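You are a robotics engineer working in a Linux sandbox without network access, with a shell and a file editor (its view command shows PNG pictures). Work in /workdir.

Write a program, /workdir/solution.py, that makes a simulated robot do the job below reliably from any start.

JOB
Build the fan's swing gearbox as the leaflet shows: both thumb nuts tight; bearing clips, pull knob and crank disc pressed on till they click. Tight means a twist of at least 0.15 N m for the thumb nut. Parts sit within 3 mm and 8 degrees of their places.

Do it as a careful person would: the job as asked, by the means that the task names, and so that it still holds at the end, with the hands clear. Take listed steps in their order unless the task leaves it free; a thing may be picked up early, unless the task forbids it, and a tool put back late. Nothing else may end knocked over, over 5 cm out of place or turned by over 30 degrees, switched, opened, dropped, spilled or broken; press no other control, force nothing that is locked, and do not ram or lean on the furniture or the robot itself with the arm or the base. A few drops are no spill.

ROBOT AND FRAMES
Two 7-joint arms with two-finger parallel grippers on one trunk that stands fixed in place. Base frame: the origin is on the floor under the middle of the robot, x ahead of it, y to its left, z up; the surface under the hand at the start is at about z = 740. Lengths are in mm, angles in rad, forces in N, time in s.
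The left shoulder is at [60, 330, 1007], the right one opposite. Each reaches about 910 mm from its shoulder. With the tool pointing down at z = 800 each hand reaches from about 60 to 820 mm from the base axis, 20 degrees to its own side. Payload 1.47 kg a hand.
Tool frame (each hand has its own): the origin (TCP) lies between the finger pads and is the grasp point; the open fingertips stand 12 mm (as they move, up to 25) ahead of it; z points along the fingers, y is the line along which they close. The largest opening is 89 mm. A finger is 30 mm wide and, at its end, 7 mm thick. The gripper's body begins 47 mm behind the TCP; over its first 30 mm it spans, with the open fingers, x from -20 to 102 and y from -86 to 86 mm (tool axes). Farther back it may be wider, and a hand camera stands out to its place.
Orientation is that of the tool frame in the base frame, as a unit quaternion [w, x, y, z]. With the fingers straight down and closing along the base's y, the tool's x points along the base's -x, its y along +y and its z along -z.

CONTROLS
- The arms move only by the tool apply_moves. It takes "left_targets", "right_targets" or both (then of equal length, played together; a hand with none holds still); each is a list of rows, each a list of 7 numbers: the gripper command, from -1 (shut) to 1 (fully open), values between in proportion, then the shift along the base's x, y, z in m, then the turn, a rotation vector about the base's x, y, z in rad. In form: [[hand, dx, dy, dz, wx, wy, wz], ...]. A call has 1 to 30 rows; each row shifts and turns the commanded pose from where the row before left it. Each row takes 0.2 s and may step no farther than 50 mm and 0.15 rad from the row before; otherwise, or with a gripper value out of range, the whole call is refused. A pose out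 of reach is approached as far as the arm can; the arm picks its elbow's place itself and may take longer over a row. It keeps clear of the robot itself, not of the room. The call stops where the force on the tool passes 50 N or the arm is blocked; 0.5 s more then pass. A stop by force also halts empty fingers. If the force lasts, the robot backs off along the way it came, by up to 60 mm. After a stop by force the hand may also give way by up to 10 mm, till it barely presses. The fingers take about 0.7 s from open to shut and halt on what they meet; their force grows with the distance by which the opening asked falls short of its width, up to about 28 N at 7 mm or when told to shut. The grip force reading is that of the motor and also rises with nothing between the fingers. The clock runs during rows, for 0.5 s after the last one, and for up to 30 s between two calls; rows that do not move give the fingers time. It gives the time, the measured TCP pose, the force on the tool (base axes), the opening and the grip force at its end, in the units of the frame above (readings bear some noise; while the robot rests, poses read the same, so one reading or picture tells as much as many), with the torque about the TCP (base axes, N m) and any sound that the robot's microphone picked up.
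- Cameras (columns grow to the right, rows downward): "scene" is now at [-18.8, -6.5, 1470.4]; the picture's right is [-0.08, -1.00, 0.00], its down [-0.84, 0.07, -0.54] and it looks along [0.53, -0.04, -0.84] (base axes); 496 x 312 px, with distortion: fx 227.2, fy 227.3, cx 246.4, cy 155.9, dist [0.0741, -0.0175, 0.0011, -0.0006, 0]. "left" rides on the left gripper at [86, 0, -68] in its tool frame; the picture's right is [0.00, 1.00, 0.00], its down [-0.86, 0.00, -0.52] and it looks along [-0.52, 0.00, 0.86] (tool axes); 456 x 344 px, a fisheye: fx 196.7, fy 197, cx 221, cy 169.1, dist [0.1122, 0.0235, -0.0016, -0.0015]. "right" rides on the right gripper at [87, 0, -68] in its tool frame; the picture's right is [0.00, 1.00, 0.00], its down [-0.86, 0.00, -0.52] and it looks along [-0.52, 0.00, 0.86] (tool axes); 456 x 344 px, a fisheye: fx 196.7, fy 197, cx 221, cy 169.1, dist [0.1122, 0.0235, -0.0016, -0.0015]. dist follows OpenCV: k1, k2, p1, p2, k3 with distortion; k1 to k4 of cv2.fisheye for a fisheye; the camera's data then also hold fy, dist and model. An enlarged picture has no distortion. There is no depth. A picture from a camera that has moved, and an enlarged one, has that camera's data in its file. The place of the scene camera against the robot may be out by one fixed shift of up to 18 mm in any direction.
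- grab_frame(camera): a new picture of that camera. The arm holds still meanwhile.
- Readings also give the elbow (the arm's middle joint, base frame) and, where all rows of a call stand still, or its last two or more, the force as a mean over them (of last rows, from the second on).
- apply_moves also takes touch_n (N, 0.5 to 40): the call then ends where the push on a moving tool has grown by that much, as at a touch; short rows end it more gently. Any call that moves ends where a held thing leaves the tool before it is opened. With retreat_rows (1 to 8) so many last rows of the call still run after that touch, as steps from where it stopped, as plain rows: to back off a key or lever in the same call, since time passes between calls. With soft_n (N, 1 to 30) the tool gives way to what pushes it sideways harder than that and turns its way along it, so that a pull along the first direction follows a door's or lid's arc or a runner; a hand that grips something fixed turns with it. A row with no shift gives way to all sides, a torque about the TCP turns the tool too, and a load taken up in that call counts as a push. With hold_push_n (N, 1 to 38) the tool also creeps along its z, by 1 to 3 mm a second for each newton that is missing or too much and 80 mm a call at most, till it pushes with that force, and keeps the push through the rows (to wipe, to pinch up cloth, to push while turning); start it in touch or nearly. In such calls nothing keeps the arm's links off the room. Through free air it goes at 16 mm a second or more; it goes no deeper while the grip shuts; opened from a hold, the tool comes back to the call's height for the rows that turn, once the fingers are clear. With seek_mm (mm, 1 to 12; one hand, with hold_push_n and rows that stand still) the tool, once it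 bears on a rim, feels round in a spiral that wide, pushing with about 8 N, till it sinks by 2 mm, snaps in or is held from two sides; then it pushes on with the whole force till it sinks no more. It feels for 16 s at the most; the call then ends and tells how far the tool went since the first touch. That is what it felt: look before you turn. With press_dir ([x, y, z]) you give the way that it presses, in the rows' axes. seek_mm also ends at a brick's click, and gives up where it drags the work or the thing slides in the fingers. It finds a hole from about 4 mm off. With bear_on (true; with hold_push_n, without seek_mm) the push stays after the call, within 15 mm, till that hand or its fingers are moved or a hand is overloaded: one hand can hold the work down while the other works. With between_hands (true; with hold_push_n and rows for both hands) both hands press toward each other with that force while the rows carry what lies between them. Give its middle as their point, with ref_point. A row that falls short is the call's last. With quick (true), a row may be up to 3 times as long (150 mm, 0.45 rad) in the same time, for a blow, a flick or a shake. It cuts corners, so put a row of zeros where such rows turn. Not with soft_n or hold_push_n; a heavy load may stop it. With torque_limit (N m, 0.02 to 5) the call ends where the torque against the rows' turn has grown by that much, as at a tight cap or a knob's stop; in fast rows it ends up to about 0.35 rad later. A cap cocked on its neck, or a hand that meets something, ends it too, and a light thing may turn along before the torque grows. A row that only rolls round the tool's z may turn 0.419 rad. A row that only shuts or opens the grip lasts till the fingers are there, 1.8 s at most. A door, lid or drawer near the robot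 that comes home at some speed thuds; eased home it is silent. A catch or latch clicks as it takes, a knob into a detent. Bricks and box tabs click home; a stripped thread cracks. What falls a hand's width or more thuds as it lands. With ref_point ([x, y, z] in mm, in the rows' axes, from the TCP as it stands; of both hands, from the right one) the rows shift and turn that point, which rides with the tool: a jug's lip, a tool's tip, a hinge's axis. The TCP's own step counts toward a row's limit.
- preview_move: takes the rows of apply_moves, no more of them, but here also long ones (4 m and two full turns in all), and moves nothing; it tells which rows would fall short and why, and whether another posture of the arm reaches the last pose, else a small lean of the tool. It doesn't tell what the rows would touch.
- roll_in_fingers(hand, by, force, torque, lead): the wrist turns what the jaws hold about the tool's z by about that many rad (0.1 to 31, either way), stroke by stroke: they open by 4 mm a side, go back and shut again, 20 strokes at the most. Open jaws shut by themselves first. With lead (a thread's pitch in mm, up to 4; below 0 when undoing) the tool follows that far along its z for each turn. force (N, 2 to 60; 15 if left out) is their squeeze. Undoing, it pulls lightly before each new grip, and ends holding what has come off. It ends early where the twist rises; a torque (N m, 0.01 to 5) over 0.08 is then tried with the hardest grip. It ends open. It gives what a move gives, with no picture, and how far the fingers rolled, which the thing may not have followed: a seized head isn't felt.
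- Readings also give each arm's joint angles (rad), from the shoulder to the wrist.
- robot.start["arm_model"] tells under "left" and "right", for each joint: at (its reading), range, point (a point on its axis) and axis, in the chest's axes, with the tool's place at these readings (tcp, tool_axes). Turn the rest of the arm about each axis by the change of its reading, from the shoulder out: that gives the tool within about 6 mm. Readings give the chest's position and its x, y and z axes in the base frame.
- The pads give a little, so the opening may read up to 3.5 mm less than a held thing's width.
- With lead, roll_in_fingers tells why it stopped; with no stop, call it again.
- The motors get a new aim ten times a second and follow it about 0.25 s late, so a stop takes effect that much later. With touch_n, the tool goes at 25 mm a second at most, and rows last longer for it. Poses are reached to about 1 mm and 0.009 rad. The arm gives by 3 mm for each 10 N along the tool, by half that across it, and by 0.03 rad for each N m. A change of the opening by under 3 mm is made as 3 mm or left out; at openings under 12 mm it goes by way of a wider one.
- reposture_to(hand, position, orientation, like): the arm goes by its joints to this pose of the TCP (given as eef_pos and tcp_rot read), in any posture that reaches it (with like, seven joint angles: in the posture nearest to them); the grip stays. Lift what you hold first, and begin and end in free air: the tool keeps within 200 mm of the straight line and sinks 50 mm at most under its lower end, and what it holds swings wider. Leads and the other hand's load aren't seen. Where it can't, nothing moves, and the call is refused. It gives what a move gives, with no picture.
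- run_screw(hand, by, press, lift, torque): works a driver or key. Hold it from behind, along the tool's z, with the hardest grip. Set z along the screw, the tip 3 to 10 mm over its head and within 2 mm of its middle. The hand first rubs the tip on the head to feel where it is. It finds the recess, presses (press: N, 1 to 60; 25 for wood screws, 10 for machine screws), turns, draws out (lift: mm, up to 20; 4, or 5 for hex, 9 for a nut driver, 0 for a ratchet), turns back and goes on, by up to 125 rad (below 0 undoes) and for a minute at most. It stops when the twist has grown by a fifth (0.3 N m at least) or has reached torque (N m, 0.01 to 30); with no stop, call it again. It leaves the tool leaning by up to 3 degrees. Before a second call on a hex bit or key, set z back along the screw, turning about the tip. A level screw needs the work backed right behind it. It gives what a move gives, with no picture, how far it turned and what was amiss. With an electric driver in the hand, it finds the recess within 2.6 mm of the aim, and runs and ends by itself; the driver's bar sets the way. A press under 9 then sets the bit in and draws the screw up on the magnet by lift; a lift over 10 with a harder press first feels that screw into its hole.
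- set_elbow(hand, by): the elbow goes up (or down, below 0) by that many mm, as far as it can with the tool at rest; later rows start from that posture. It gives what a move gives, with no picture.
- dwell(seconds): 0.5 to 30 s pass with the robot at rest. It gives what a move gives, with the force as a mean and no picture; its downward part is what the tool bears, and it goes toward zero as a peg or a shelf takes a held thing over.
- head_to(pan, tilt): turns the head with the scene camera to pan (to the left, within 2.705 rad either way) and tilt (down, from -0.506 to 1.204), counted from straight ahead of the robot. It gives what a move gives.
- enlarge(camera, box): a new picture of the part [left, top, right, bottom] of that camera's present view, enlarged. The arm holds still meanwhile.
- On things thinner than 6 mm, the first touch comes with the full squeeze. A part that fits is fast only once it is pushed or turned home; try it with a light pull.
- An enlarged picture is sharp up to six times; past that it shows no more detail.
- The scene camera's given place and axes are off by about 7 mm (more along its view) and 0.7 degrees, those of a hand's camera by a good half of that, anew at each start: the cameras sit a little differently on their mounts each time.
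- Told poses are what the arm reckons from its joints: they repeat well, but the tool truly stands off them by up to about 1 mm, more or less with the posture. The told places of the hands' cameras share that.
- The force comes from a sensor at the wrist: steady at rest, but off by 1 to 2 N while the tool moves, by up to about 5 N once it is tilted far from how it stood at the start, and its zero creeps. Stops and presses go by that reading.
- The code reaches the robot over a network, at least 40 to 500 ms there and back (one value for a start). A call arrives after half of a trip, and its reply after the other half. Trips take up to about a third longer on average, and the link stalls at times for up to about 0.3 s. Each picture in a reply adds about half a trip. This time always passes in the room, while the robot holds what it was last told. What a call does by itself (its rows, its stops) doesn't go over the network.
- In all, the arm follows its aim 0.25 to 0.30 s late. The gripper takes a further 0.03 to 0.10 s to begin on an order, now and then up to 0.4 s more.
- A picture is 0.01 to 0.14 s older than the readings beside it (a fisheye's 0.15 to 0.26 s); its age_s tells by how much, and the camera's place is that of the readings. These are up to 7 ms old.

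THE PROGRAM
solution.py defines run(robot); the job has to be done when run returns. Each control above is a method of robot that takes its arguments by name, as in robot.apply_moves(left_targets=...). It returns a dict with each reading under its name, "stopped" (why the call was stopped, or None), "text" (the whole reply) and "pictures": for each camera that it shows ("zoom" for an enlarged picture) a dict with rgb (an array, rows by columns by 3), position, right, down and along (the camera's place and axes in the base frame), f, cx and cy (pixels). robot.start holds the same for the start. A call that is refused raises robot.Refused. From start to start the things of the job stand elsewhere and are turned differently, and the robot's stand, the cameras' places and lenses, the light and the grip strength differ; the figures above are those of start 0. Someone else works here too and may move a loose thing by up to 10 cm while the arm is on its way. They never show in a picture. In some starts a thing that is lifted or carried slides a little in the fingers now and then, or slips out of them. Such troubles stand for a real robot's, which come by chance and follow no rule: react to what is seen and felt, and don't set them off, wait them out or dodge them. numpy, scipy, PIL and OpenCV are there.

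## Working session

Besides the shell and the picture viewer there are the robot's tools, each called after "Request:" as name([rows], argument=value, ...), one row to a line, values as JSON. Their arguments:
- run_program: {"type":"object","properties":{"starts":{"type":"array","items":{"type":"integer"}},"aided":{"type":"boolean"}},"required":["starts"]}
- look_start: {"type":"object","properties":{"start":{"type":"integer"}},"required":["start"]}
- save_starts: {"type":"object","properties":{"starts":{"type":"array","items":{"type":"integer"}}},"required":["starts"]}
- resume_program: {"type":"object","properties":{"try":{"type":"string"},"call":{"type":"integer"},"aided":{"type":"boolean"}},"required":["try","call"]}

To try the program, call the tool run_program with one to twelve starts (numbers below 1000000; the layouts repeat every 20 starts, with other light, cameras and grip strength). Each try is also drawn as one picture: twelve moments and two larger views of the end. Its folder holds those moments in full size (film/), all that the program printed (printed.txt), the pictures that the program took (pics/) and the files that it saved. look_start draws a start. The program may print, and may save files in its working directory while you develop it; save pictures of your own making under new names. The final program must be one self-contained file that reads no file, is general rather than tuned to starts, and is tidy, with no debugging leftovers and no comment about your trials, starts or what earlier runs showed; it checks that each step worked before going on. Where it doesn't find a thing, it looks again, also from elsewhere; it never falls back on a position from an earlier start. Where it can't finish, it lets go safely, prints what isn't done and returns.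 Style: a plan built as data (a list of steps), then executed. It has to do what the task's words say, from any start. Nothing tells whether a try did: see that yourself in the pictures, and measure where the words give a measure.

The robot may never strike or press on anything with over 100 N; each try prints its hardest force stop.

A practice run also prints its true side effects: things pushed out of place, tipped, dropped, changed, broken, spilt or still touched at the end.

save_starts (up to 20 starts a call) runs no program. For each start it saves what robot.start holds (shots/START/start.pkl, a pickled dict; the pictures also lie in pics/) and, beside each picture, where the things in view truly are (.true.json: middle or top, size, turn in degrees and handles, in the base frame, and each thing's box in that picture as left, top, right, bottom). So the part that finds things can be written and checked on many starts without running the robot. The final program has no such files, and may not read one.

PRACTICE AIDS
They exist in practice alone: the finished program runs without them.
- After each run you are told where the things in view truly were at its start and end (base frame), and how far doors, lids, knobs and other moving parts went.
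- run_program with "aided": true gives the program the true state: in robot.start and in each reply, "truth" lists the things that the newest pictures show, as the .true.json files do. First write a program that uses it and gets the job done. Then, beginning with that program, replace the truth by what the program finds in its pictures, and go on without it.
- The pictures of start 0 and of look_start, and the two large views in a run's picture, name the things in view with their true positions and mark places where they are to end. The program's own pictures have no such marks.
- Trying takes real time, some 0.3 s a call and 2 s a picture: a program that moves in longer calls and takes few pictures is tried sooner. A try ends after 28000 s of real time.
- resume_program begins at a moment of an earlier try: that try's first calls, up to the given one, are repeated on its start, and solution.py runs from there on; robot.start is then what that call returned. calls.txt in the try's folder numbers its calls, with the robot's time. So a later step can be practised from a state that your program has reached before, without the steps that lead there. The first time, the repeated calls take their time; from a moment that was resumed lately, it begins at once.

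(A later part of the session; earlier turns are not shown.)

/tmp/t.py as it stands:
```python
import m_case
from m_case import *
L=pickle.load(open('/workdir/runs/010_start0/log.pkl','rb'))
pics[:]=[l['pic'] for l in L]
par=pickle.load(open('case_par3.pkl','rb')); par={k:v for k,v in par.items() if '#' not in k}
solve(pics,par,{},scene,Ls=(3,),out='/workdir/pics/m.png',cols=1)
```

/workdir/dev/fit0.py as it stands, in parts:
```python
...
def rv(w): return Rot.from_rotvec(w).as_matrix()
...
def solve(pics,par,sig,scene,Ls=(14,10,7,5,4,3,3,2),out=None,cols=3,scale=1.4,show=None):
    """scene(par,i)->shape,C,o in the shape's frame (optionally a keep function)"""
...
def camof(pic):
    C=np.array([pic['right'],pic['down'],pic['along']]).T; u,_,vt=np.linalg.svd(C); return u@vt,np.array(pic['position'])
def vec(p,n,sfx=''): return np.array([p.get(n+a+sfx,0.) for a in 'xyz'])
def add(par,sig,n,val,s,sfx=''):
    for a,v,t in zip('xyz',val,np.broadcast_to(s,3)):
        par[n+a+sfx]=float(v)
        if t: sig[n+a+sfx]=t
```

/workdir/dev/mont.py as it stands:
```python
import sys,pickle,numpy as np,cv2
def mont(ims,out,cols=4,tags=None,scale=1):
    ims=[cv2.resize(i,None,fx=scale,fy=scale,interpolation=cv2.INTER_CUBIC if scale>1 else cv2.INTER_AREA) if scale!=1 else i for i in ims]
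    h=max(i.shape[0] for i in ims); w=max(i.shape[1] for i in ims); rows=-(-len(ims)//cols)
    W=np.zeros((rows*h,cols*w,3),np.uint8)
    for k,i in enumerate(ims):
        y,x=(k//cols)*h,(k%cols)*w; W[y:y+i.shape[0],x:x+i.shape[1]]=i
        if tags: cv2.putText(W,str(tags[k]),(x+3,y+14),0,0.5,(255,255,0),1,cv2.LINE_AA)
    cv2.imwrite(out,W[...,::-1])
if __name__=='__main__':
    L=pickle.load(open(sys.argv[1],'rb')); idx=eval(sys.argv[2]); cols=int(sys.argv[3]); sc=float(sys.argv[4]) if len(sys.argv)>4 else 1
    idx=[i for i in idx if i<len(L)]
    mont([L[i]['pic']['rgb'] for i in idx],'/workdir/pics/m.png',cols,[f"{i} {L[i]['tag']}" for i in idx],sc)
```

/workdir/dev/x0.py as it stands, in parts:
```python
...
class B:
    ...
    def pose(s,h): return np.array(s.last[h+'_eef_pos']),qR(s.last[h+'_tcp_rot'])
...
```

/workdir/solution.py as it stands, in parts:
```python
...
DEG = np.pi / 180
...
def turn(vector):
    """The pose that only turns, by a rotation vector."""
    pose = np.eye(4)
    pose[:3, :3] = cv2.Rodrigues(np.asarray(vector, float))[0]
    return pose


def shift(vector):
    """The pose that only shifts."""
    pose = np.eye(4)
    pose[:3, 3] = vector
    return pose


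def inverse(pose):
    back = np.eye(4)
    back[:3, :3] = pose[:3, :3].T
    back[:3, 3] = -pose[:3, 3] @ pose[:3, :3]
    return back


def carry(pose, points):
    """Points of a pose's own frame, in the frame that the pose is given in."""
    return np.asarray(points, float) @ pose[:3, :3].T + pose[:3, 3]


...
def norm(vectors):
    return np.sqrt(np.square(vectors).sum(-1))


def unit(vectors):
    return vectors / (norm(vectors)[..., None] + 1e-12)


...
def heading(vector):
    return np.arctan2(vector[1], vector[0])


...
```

View /workdir/pics/m.png

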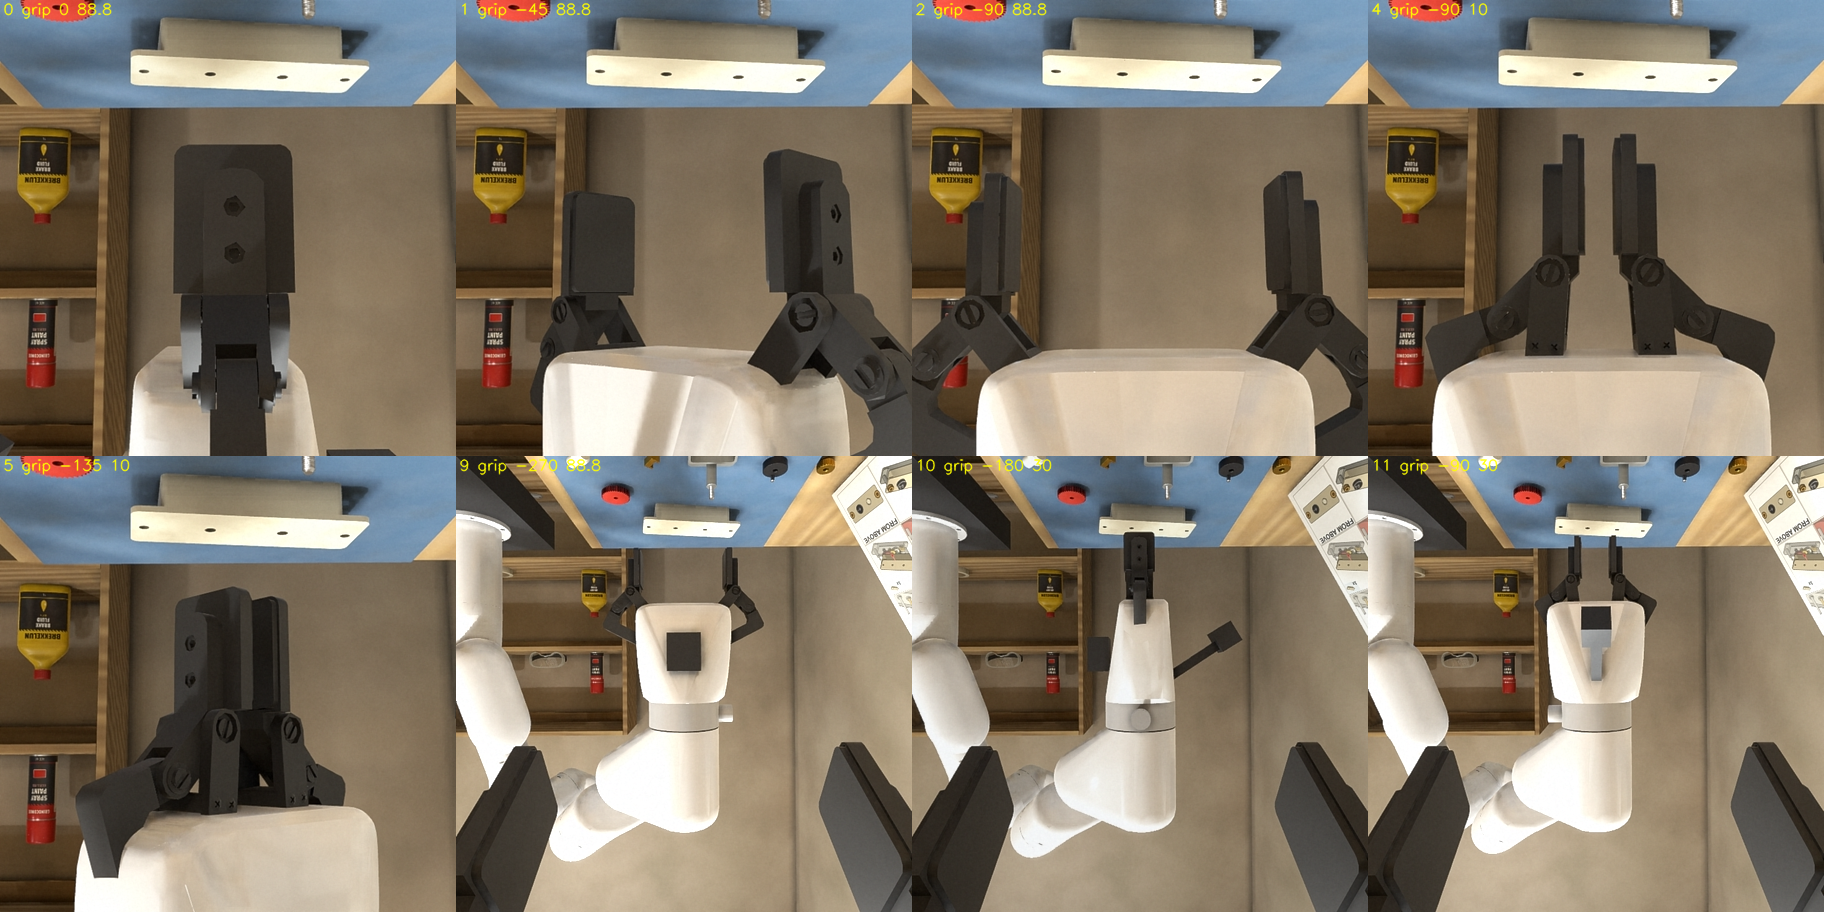

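```bash
cd /workdir/dev; cp /tmp/t.py t.py; python3 t.py | tail -1
```

```text
res [1.01]
```

View /workdir/pics/m.png

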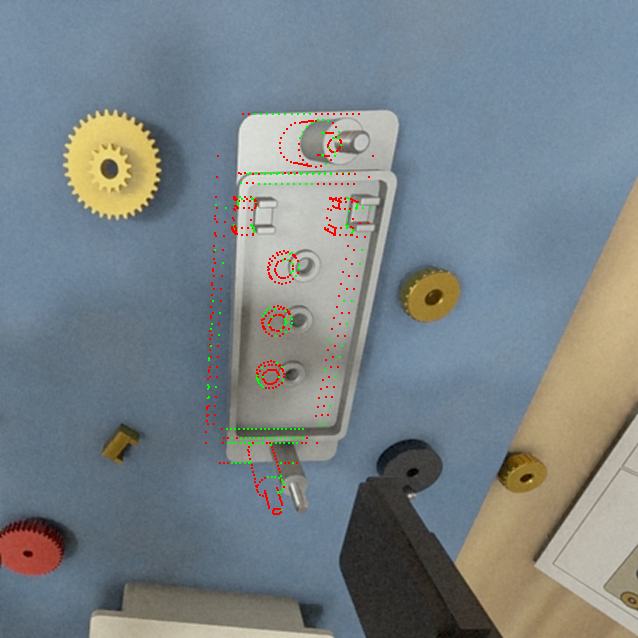

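```bash
cd /workdir
cat > src/c_shape.py <<'E'
# ---------------------------------------------------------------- solid shapes

class Lathe:
    """A solid of revolution about its z axis; outer and bore are lists of (z, radius)."""

    def __init__(self, outer, bore=(), pose=np.eye(4), samples=48):
        self.outer = np.array(outer, float)
        self.bore = np.array(bore, float).reshape(-1, 2)
        self.pose = pose
        angles = np.arange(samples) * 2 * np.pi / samples
        self.ring = np.c_[np.cos(angles), np.sin(angles), 0 * angles]

    def distance(self, points):
        """Roughly the signed distance of points from the surface."""
        radius, z = np.hypot(points[..., 0], points[..., 1]), points[..., 2]
        nearest = np.inf
        for (z0, r0), (z1, r1) in zip(self.outer, self.outer[1:]):
            if z1 > z0:
                wall = r0 + (r1 - r0) * np.clip((z - z0) / (z1 - z0), 0, 1)
                nearest = np.minimum(nearest, corner_distance(radius - wall, np.maximum(z0 - z, z - z1)))
        if len(self.bore):
            nearest = np.maximum(nearest, np.interp(z, *self.bore.T, left=-9, right=-9) - radius)
        return nearest

    def edges(self, eye):
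        """Points and directions of the rims, and of the outline as seen from the eye."""
        rims = np.r_[self.outer, self.bore]
        points = [self.ring * r + Z * z for z, r in rims]
        tangents = [self.ring[:, [1, 0, 2]] * [-1, 1, 0]] * len(rims)
        for (z0, r0), (z1, r1) in zip(self.outer, self.outer[1:]):
            if z1 - z0 < 2.2:
                continue
            along = np.linspace(0, 1, 3 + int((z1 - z0) / 1.43))[1:-1, None]
            cosine = (r0 + (r1 - r0) * (eye[2] - z0) / (z1 - z0)) / (norm(eye[:2]) + 1e-9)
            for sign in (-1, 1) if abs(cosine) < 1 else ():
                angle = heading(eye) + sign * np.arccos(cosine)
                out = np.array([np.cos(angle), np.sin(angle), 0])
                line = out * (r1 - r0) + Z * (z1 - z0)
                points.append(out * r0 + Z * z0 + along * line)
                tangents.append(unit(line) + 0 * along)
        return np.vstack(points), np.vstack(tangents)

    def hulls(self):
        rims = [self.ring[::2] * r + Z * z for z, r in self.outer]
        return [np.r_[a, b] for a, b in zip(rims, rims[1:]) if b[0, 2] > a[0, 2]]


class Slab:
    """A box between the given x, y and z limits, whose edges along z may be rounded."""

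    def __init__(self, xs, ys, zs, corner=0.0, pose=np.eye(4), samples=8):
        limits = np.array([xs, ys, zs], float)
        self.middle = limits.mean(1)
        self.half = np.ptp(limits, axis=1) / 2
        self.corner = corner
        self.pose = pose
        self.along = np.linspace(-1, 1, samples + 2)[1:-1, None]
        self.quadrants = np.array([[1, 1, 0], [-1, 1, 0], [-1, -1, 0], [1, -1, 0]])
        self.centres = self.middle + self.quadrants * (self.half - corner)
        points, tangents = [], []
        for k, (a, b) in enumerate(zip(np.roll(self.centres, 1, 0), self.centres)):
            angles = (k + np.array([0, 0.25, 0.5, 0.75])) * np.pi / 2
            out = np.c_[np.cos(angles), np.sin(angles), 0 * angles]
            way = out[:, [1, 0, 2]] * [-1, 1, 0]
            arc = slice(1, 4 if corner else 1)
            points += [(a + b + self.along * (b - a)) / 2 + corner * out[0], b + corner * out[arc]]
            tangents += [way[0] + 0 * self.along, way[arc]]
        rise = Z * self.half[2]
        self.rims = np.vstack([np.vstack(points) - rise, np.vstack(points) + rise])
        self.rim_tangents = np.vstack(tangents * 2)

    def distance(self, points):
        q = np.abs(points - self.middle) - self.half
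        side = corner_distance(q[..., 0] + self.corner, q[..., 1] + self.corner) - self.corner
        return corner_distance(side, q[..., 2])

    def edges(self, eye):
        feet = []
        for centre, quadrant in zip(self.centres, self.quadrants):
            across = unit(np.array([centre[1] - eye[1], eye[0] - centre[0], 0]))
            if not self.corner or np.prod((across * quadrant)[:2]) >= 0:
                feet.append(centre + self.corner * np.abs(across) * quadrant)
        lines = [foot + self.along * Z * self.half[2] for foot in feet]
        return np.vstack([self.rims] + lines), np.vstack([self.rim_tangents] + [Z + 0 * line for line in lines])

    def hulls(self):
        rise = Z * self.half[2]
        return [np.r_[self.rims, self.centres - rise, self.centres + rise]]


def corner_distance(a, b):
    """The signed distance from a solid bounded by two square faces, from those to the faces."""
    return np.hypot(np.maximum(a, 0), np.maximum(b, 0)) + np.minimum(np.maximum(a, b), 0)


class Shape:
    """A union of solids."""

    RAY_STEPS = np.r_[np.arange(0.4, 4, 0.6), np.arange(4, 50, 1.7)]

    def __init__(self, *solids):
        self.solids = solids
        self.hulls = [carry(s.pose, hull) for s in solids for hull in s.hulls()]
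        self.points = np.vstack(self.hulls)
        self.middle = (self.points.min(0) + self.points.max(0)) / 2
        self.reach = norm(self.points - self.middle).max()
        self.bounds = []
        for solid in solids:
            points = carry(solid.pose, np.vstack(solid.hulls()))
            self.bounds.append(((points.min(0) + points.max(0)) / 2, np.ptp(points, axis=0) / 2))

    def distance(self, points, limit):
        """The signed distance of points from the shape, counted no further than the limit."""
        nearest = np.full(points.shape[:-1], float(limit))
        for solid, (middle, half) in zip(self.solids, self.bounds):
            near = (np.abs(points - middle) < half + limit).all(-1)
            if near.any():
                nearest[near] = np.minimum(nearest[near], solid.distance(carry(inverse(solid.pose), points[near])))
        return nearest

    def edges(self, eye):
        found = [(s.pose, *s.edges(carry(inverse(s.pose), eye))) for s in self.solids]
        return (np.vstack([carry(pose, points) for pose, points, _ in found]),
                np.vstack([tangents @ pose[:3, :3].T for pose, _, tangents in found]))

    def hides(self, points, eye):
        """Which of the points the shape hides from the eye."""
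        rays = unit(eye - points)
        entry = np.maximum(((self.middle - points) * rays).sum(1) - min(self.reach, 25), 0)
        entry[norm(points - self.middle) < self.reach + 1] = 0
        probes = points[:, None] + rays[:, None] * (entry[:, None] + self.RAY_STEPS)[..., None]
        return (self.distance(probes, 0) < -0.06).any(1)


E
cat > dev/meas.py <<'E'
import sys,pickle; sys.path.insert(0,'/workdir/dev')
for f in('a_base','b_kin','c_shape'): exec(open(f'/workdir/src/{f}.py').read())
import fit0
from fit0 import solve,camof,vec,add,rv,proj
from mont import mont
fit0.edges=lambda sh,eye: sh.edges(eye)
fit0.visible=lambda sh,P,eye: ~sh.hides(P,eye)
CAL={'right':((.83,6.08,-.98),(-.35e-3,3.65e-3,-1.15e-3)),'left':((-1.21,-1.31,1.27),(-.6e-3,1.46e-3,9.96e-3))}
def cam(l):
    C,o=camof(l['pic']); c,r=CAL[l['hand']]; return C@rv(r),o+C@np.array(c)
def load(r):
    import glob; return pickle.load(open(glob.glob(f'/workdir/runs/{r}*/log.pkl')[0],'rb'))
def tipz(o): return np.sqrt(55**2-(o/2-8.93)**2)-30.04
E
cat > dev/m_fing.py <<'E'
from meas import *
# nominal mount from many readings
for h in('left','right'):
    A=[];
    for r in('004','005','006','008','009'):
        for l in load(r):
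            if l['hand']==h: C,o=camof(l['pic']); A.append([*(l['R'].T@(o-l['p'])),*Rotation.from_matrix(l['R'].T@C@rv([0,0,-np.pi/2])).as_rotvec()/DEG])
    print(h,np.median(A,0),np.std(A,0))
L=load('009')[:9]+load('006')[6:22]; pics=[l['pic'] for l in L]
MOUNT=shift([87,0,-67])@turn(-Y*31.15*DEG)@turn(Z*np.pi/2)
dim=dict(pw=14,pt=1.5,pz=1,pb=39,pr=4,fw=15,ft=7,fb=39,fr=5,bw=7,bt=13,bz=7,t0=0,g0=0)
def shape(p,o):
    S=[];g=o/2+p['g0'];t=tipz(o)+p['t0']; F=turn(X*np.pi/2)
    for s in(-1,1):
        S+=[Slab((-p['pw'],p['pw']),(t-p['pb'],t-p['pz']),(s*g,s*(g+p['pt'])),p['pr'],F),Slab((-p['fw'],p['fw']),(t-p['fb'],t),(s*(g+p['pt']),s*(g+p['ft'])),p['fr'],F),Slab((-p['bw'],p['bw']),(t-45,t-p['bz']),(s*(g+p['ft']),s*(g+p['bt'])),4,F)]
    return Shape(*S)
def scene(p,i):
    l=L[i]; C,o=cam(l); h=l['hand']; C=C@rv(vec(p,'r'+h)); 
    if 'other' in l: t,R,op=l['other']; t=t+vec(p,'d')+vec(p,'e',f'#{i}')
    else:
        C0,o0=camof(l['pic']); R=C0@MOUNT[:3,:3].T; t=o0-R@(MOUNT[:3,3]+vec(p,'c'+h)); op=l['opening']
    return shape(p,op),R.T@C,R.T@(o-t),lambda P:P[:,2]>tipz(op)-32
par=dict(dim);sig={}
add(par,sig,'d',(0,0,0),2)
for h in('left','right'): add(par,sig,'c'+h,(0,0,0),2)
par=solve(pics,par,sig,scene,Ls=(8,6,5))
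sig.update({k:1 for k in dim})
for i in range(9): add(par,sig,'e',(0,0,0),.2,f'#{i}')
par=solve(pics,par,sig,scene,Ls=(6,5,4,3,3,2,2),out='/workdir/pics/m.png',show=(1,5,9,13,20,22))
print({k:round(float(par[k]),2) for k in dim},vec(par,'d'),vec(par,'cleft'),vec(par,'cright'))
# coarse outline of the hand from the side view
l=load('009')[10]; C,o=cam(l); t,R,op=l['other']
for u,v,y in((1088,638,-17),(1088,670,-17),(1229,621,-10),(1242,638,-10),(1208,636,-10),(1175,672,0),(1122,601,0),(1161,601,0),(1108,703,0),(1175,703,0),(1175,730,0),(1175,825,0),(1054,778,0)):
    d=R.T@C@[(u-912-l['pic']['cx'])/l['pic']['f'],(v-456-l['pic']['cy'])/l['pic']['f'],1]; e=R.T@(o-t); print((e+d*(y-e[1])/d[1]).round(1),end=' ')
l=load('009')[9]; C,o=cam(l); t,R,op=l['other']; print()
for u,v,x in((667,632,-50),(700,672,-50),(606,626,0),(617,596,0),(636,606,-15),(733,712,0),(764,624,0)):
    d=R.T@C@[(u-456-l['pic']['cx'])/l['pic']['f'],(v-456-l['pic']['cy'])/l['pic']['f'],1]; e=R.T@(o-t); print((e+d*(x-e[0])/d[0]).round(1),end=' ')
l=load('009')[4]; C,o=cam(l); t,R,op=l['other']; print()
for u,v,x in((1540,256,8),(1490,303,8),(1430,325,6),(1436,375,6),(1545,256,14)):
    d=R.T@C@[(u-1368-l['pic']['cx'])/l['pic']['f'],(v-l['pic']['cy'])/l['pic']['f'],1]; e=R.T@(o-t); print((e+d*(x-e[0])/d[0]).round(1),end=' ')
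E
cd dev; time python3 m_fing.py
```

```text
left [ 87.22  -0.21 -67.28  -0.02 -31.12   0.03] [0.14 0.21 0.2  0.06 0.05 0.04]
right [ 87.32   0.61 -66.47  -0.02 -31.13   0.03] [0.16 0.24 0.19 0.07 0.08 0.05]
res [1.7  1.82 1.25 0.89 1.19 1.46 1.94 1.72 0.93 1.72 1.97 1.86 1.76 2.16 1.92 2.07 1.68 1.14 1.25 1.49 1.64 1.75 1.86 1.95 1.35]
res [0.42 0.26 0.43 0.23 0.32 0.45 0.13 0.38 0.37 1.03 0.91 0.86 0.86 0.8  0.8  0.97 1.14 0.43 0.49 0.54 0.59 0.57 0.69 0.64 0.55]
{'pw': 14.57, 'pt': 1.82, 'pz': 1.15, 'pb': 39.0, 'pr': 4.0, 'fw': 15.8, 'ft': 6.93, 'fb': 39.0, 'fr': 4.87, 'bw': 7.96, 'bt': 13.12, 'bz': 7.71, 't0': 0.03, 'g0': -0.05} [ 0.13  0.98 -0.82] [-0.06 -0.37 -0.11] [-0.3   0.39  0.4 ]
[-53.6 -17.  -82.4] [ -54.   -17.  -115.5] [ 94.5 -10.  -65.5] [108.  -10.  -83.6] [ 72.1 -10.  -81. ] [  37.9    0.  -118.7] [-18.7   0.  -41. ] [ 23.6   0.  -41.5] [ -35.2    0.  -151.6] [  37.6    0.  -152.4] [  37.2    0.  -181.7] [  36.1    0.  -284.9] [ -94.8    0.  -232.5] 
[-50.   15.4 -80.3] [ -50.   -15.3 -118.2] [  0.   83.6 -67.6] [  0.   71.4 -35.1] [-15.   48.9 -49. ] [   0.   -53.4 -162.1] [  0.  -87.8 -66.8] 
[  8.  -19.4 -14.2] [  8.  -35.6 -29.2] [  6.  -55.3 -36.2] [  6.  -52.9 -52. ] [ 14.  -17.3 -14.6] 
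real	0m10.318s
user	0m10.334s
sys	0m0.156s
```

View /workdir/pics/m.png

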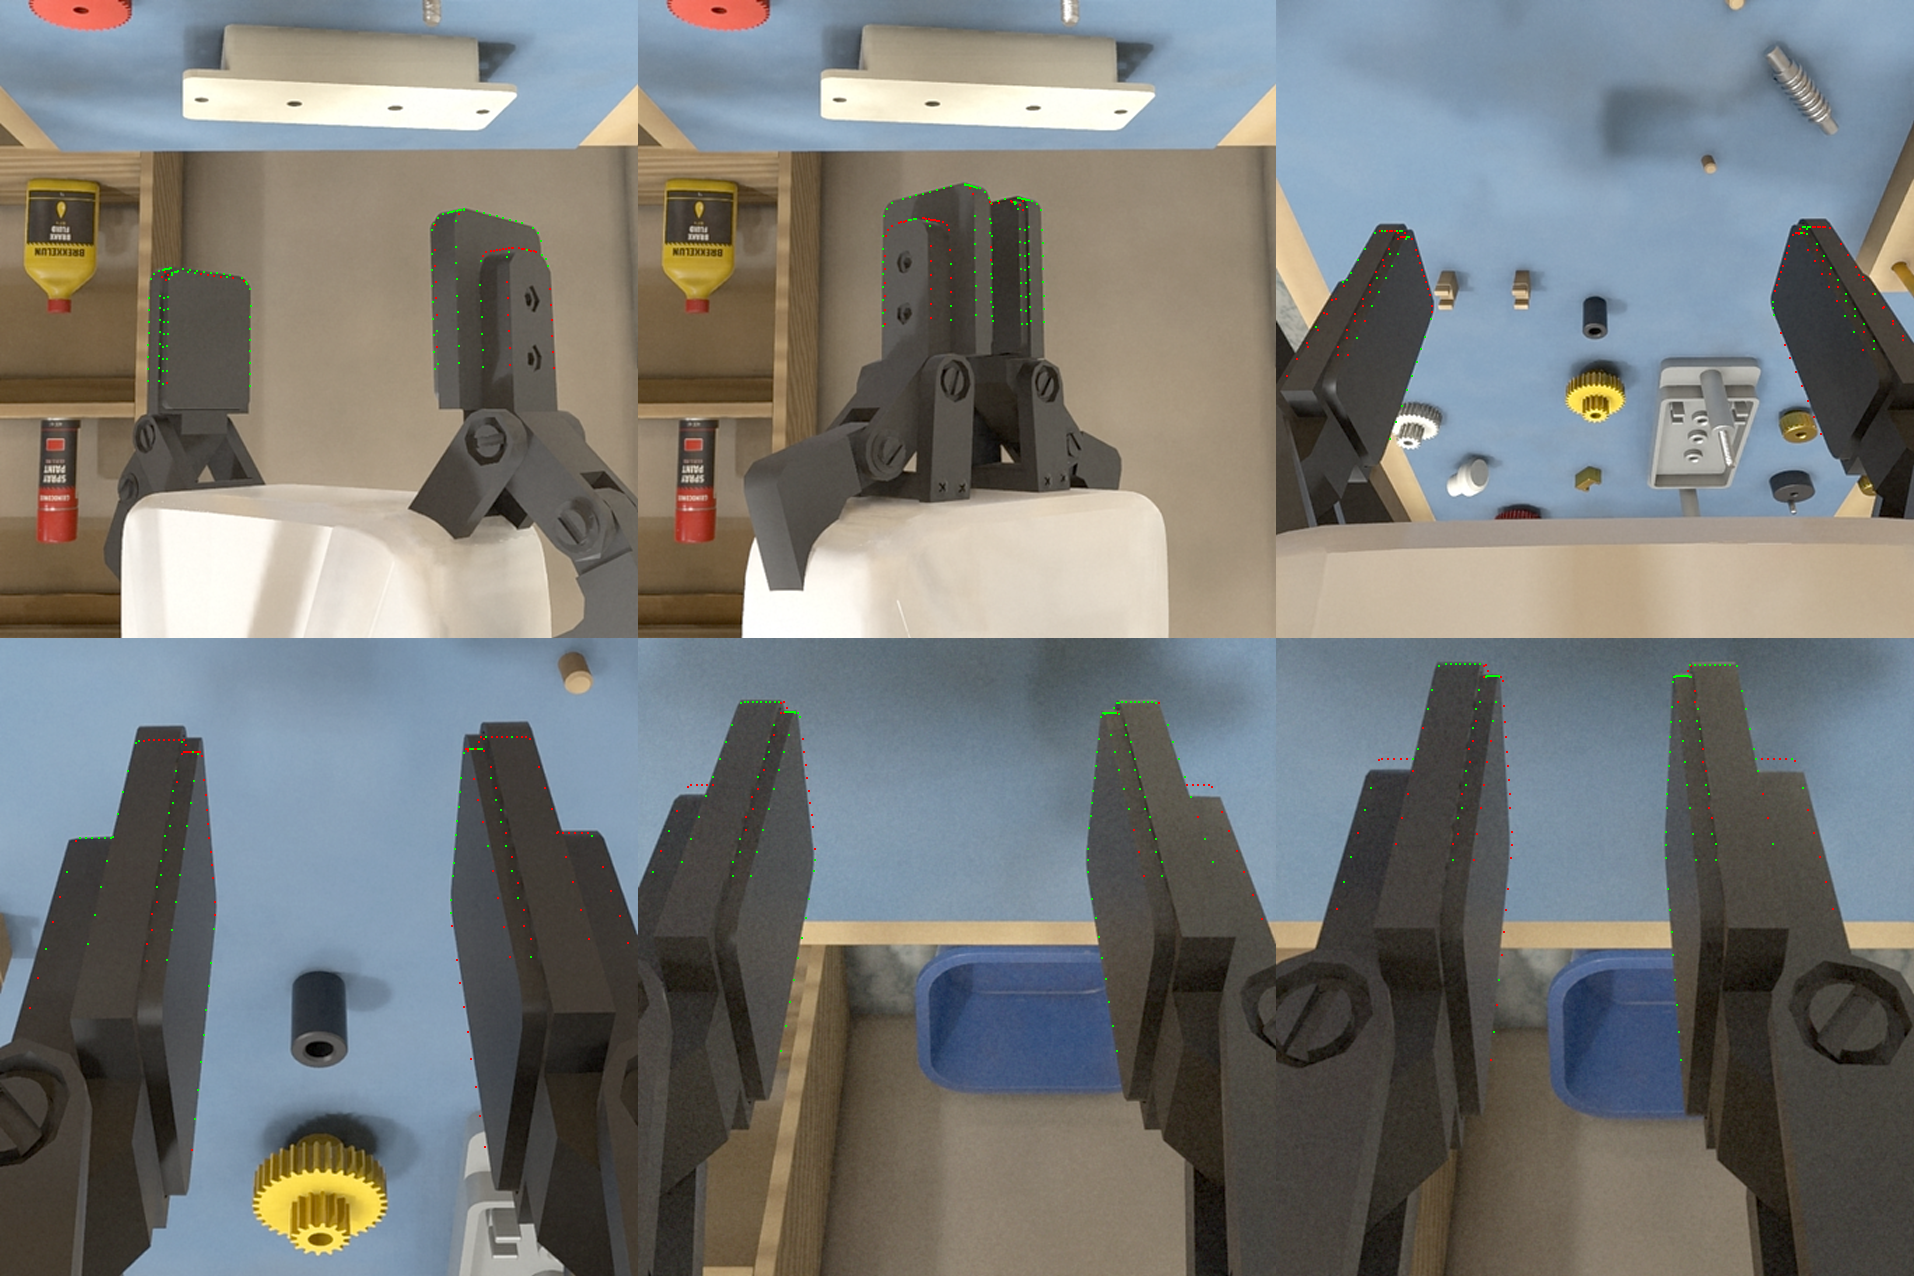

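```bash
cd /workdir && ls -la . src dev runs && cat src/a_base.py
```

```text
.:
total 48
drwxr-xr-x  8 agent agent 4096 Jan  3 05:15 .
drwxr-xr-x 22 root  root  4096 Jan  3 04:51 ..
drwxr-xr-x  2 agent agent 4096 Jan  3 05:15 dev
drwxr-xr-x  2 agent agent 4096 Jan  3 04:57 pics
drwxr-xr-x 11 agent agent 4096 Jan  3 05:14 runs
drwxr-xr-x 22 agent agent 4096 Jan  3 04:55 shots
-rw-r--r--  1 agent agent 9745 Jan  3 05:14 solution.py
drwxr-xr-x  2 agent agent 4096 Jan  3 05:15 src
drwxr-xr-x  3 agent agent 4096 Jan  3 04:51 start0

dev:
total 60
drwxr-xr-x 2 agent agent 4096 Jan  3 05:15 .
drwxr-xr-x 8 agent agent 4096 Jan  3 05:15 ..
-rw-r--r-- 1 agent agent 2261 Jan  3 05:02 case_par.pkl
-rw-r--r-- 1 agent agent 2260 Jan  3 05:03 case_par3.pkl
-rw-r--r-- 1 agent agent 6221 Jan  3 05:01 fit0.py
-rw-r--r-- 1 agent agent 2060 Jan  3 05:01 m_case.py
-rw-r--r-- 1 agent agent 1732 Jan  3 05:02 m_case2.py
-rw-r--r-- 1 agent agent 1030 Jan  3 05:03 m_case3.py
-rw-r--r-- 1 agent agent 2711 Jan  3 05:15 m_fing.py
-rw-r--r-- 1 agent agent 1192 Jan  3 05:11 m_left.py
-rw-r--r-- 1 agent agent  659 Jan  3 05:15 meas.py
-rw-r--r-- 1 agent agent  885 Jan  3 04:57 mont.py
-rw-r--r-- 1 agent agent  286 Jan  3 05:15 t.py
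-rw-r--r-- 1 agent agent 2811 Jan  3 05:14 x0.py

runs:
total 44
drwxr-xr-x 11 agent agent 4096 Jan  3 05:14 .
drwxr-xr-x  8 agent agent 4096 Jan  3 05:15 ..
drwxr-xr-x  3 agent agent 4096 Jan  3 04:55 002_start0
drwxr-xr-x  4 agent agent 4096 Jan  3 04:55 003_start0
drwxr-xr-x  4 agent agent 4096 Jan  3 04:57 004_start0
drwxr-xr-x  4 agent agent 4096 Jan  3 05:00 005_start0
drwxr-xr-x  4 agent agent 4096 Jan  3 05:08 006_start0
drwxr-xr-x  4 agent agent 4096 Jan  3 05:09 007_start0
drwxr-xr-x  4 agent agent 4096 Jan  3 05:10 008_start0
drwxr-xr-x  4 agent agent 4096 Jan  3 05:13 009_start0
drwxr-xr-x  4 agent agent 4096 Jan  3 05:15 010_start0

src:
total 24
drwxr-xr-x 2 agent agent 4096 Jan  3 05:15 .
drwxr-xr-x 8 agent agent 4096 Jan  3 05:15 ..
-rw-r--r-- 1 agent agent 2466 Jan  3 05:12 a_base.py
-rw-r--r-- 1 agent agent 3396 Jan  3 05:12 b_kin.py
-rw-r--r-- 1 agent agent 6540 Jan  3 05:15 c_shape.py
"""Builds the fan's swing gearbox as its leaflet shows.

The job is the list PLAN at the end of this file. For each step the part is found with the
hand cameras, stood upright if need be, gripped, measured in the fingers, put in its seat by
touch, and checked. Lengths are in mm, forces in N, angles in rad; poses are 4 x 4 matrices.
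"""
import itertools
from dataclasses import dataclass, field
from functools import lru_cache

import cv2
import numpy as np
from scipy.spatial.transform import Rotation

DEG = np.pi / 180
X, Y, Z = np.eye(3)


class Setback(Exception):
    """One attempt at a step went wrong; the step may be tried again."""


class CannotFinish(Exception):
    """The job cannot go on."""


# ---------------------------------------------------------------- geometry

def turn(vector):
    """The pose that only turns, by a rotation vector."""
    pose = np.eye(4)
    pose[:3, :3] = cv2.Rodrigues(np.asarray(vector, float))[0]
    return pose


def shift(vector):
    """The pose that only shifts."""
    pose = np.eye(4)
    pose[:3, 3] = vector
    return pose


def inverse(pose):
    back = np.eye(4)
    back[:3, :3] = pose[:3, :3].T
    back[:3, 3] = -pose[:3, 3] @ pose[:3, :3]
    return back


def carry(pose, points):
    """Points of a pose's own frame, in the frame that the pose is given in."""
    return np.asarray(points, float) @ pose[:3, :3].T + pose[:3, 3]


def rotvec(pose):
    return Rotation.from_matrix(pose[:3, :3]).as_rotvec()


def norm(vectors):
    return np.sqrt(np.square(vectors).sum(-1))


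def unit(vectors):
    return vectors / (norm(vectors)[..., None] + 1e-12)


def wrap(angle):
    return (angle + np.pi) % (2 * np.pi) - np.pi


def heading(vector):
    return np.arctan2(vector[1], vector[0])


def angle_between(a, b):
    return np.arctan2(norm(np.cross(a, b)), np.dot(a, b))


def swing(a, b):
    """The smallest turn that brings direction a to direction b."""
    axis = np.cross(a, b)
    if norm(axis) < 1e-6:
        axis = np.cross(a, np.eye(3)[np.argmin(np.abs(a))])
    return turn(unit(axis) * angle_between(a, b))


def with_point_at(pose, point, place):
    """The pose shifted so that a point of its own frame comes to a place."""
    return shift(np.asarray(place, float) - carry(pose, point)) @ pose


def attitude(yaw, tilt=0.0):
    """The tool pointing down. At yaw 0 its camera is on the robot's side; tilt raises the camera."""
    return turn(Z * yaw) @ turn(Y * (np.pi + tilt))
```

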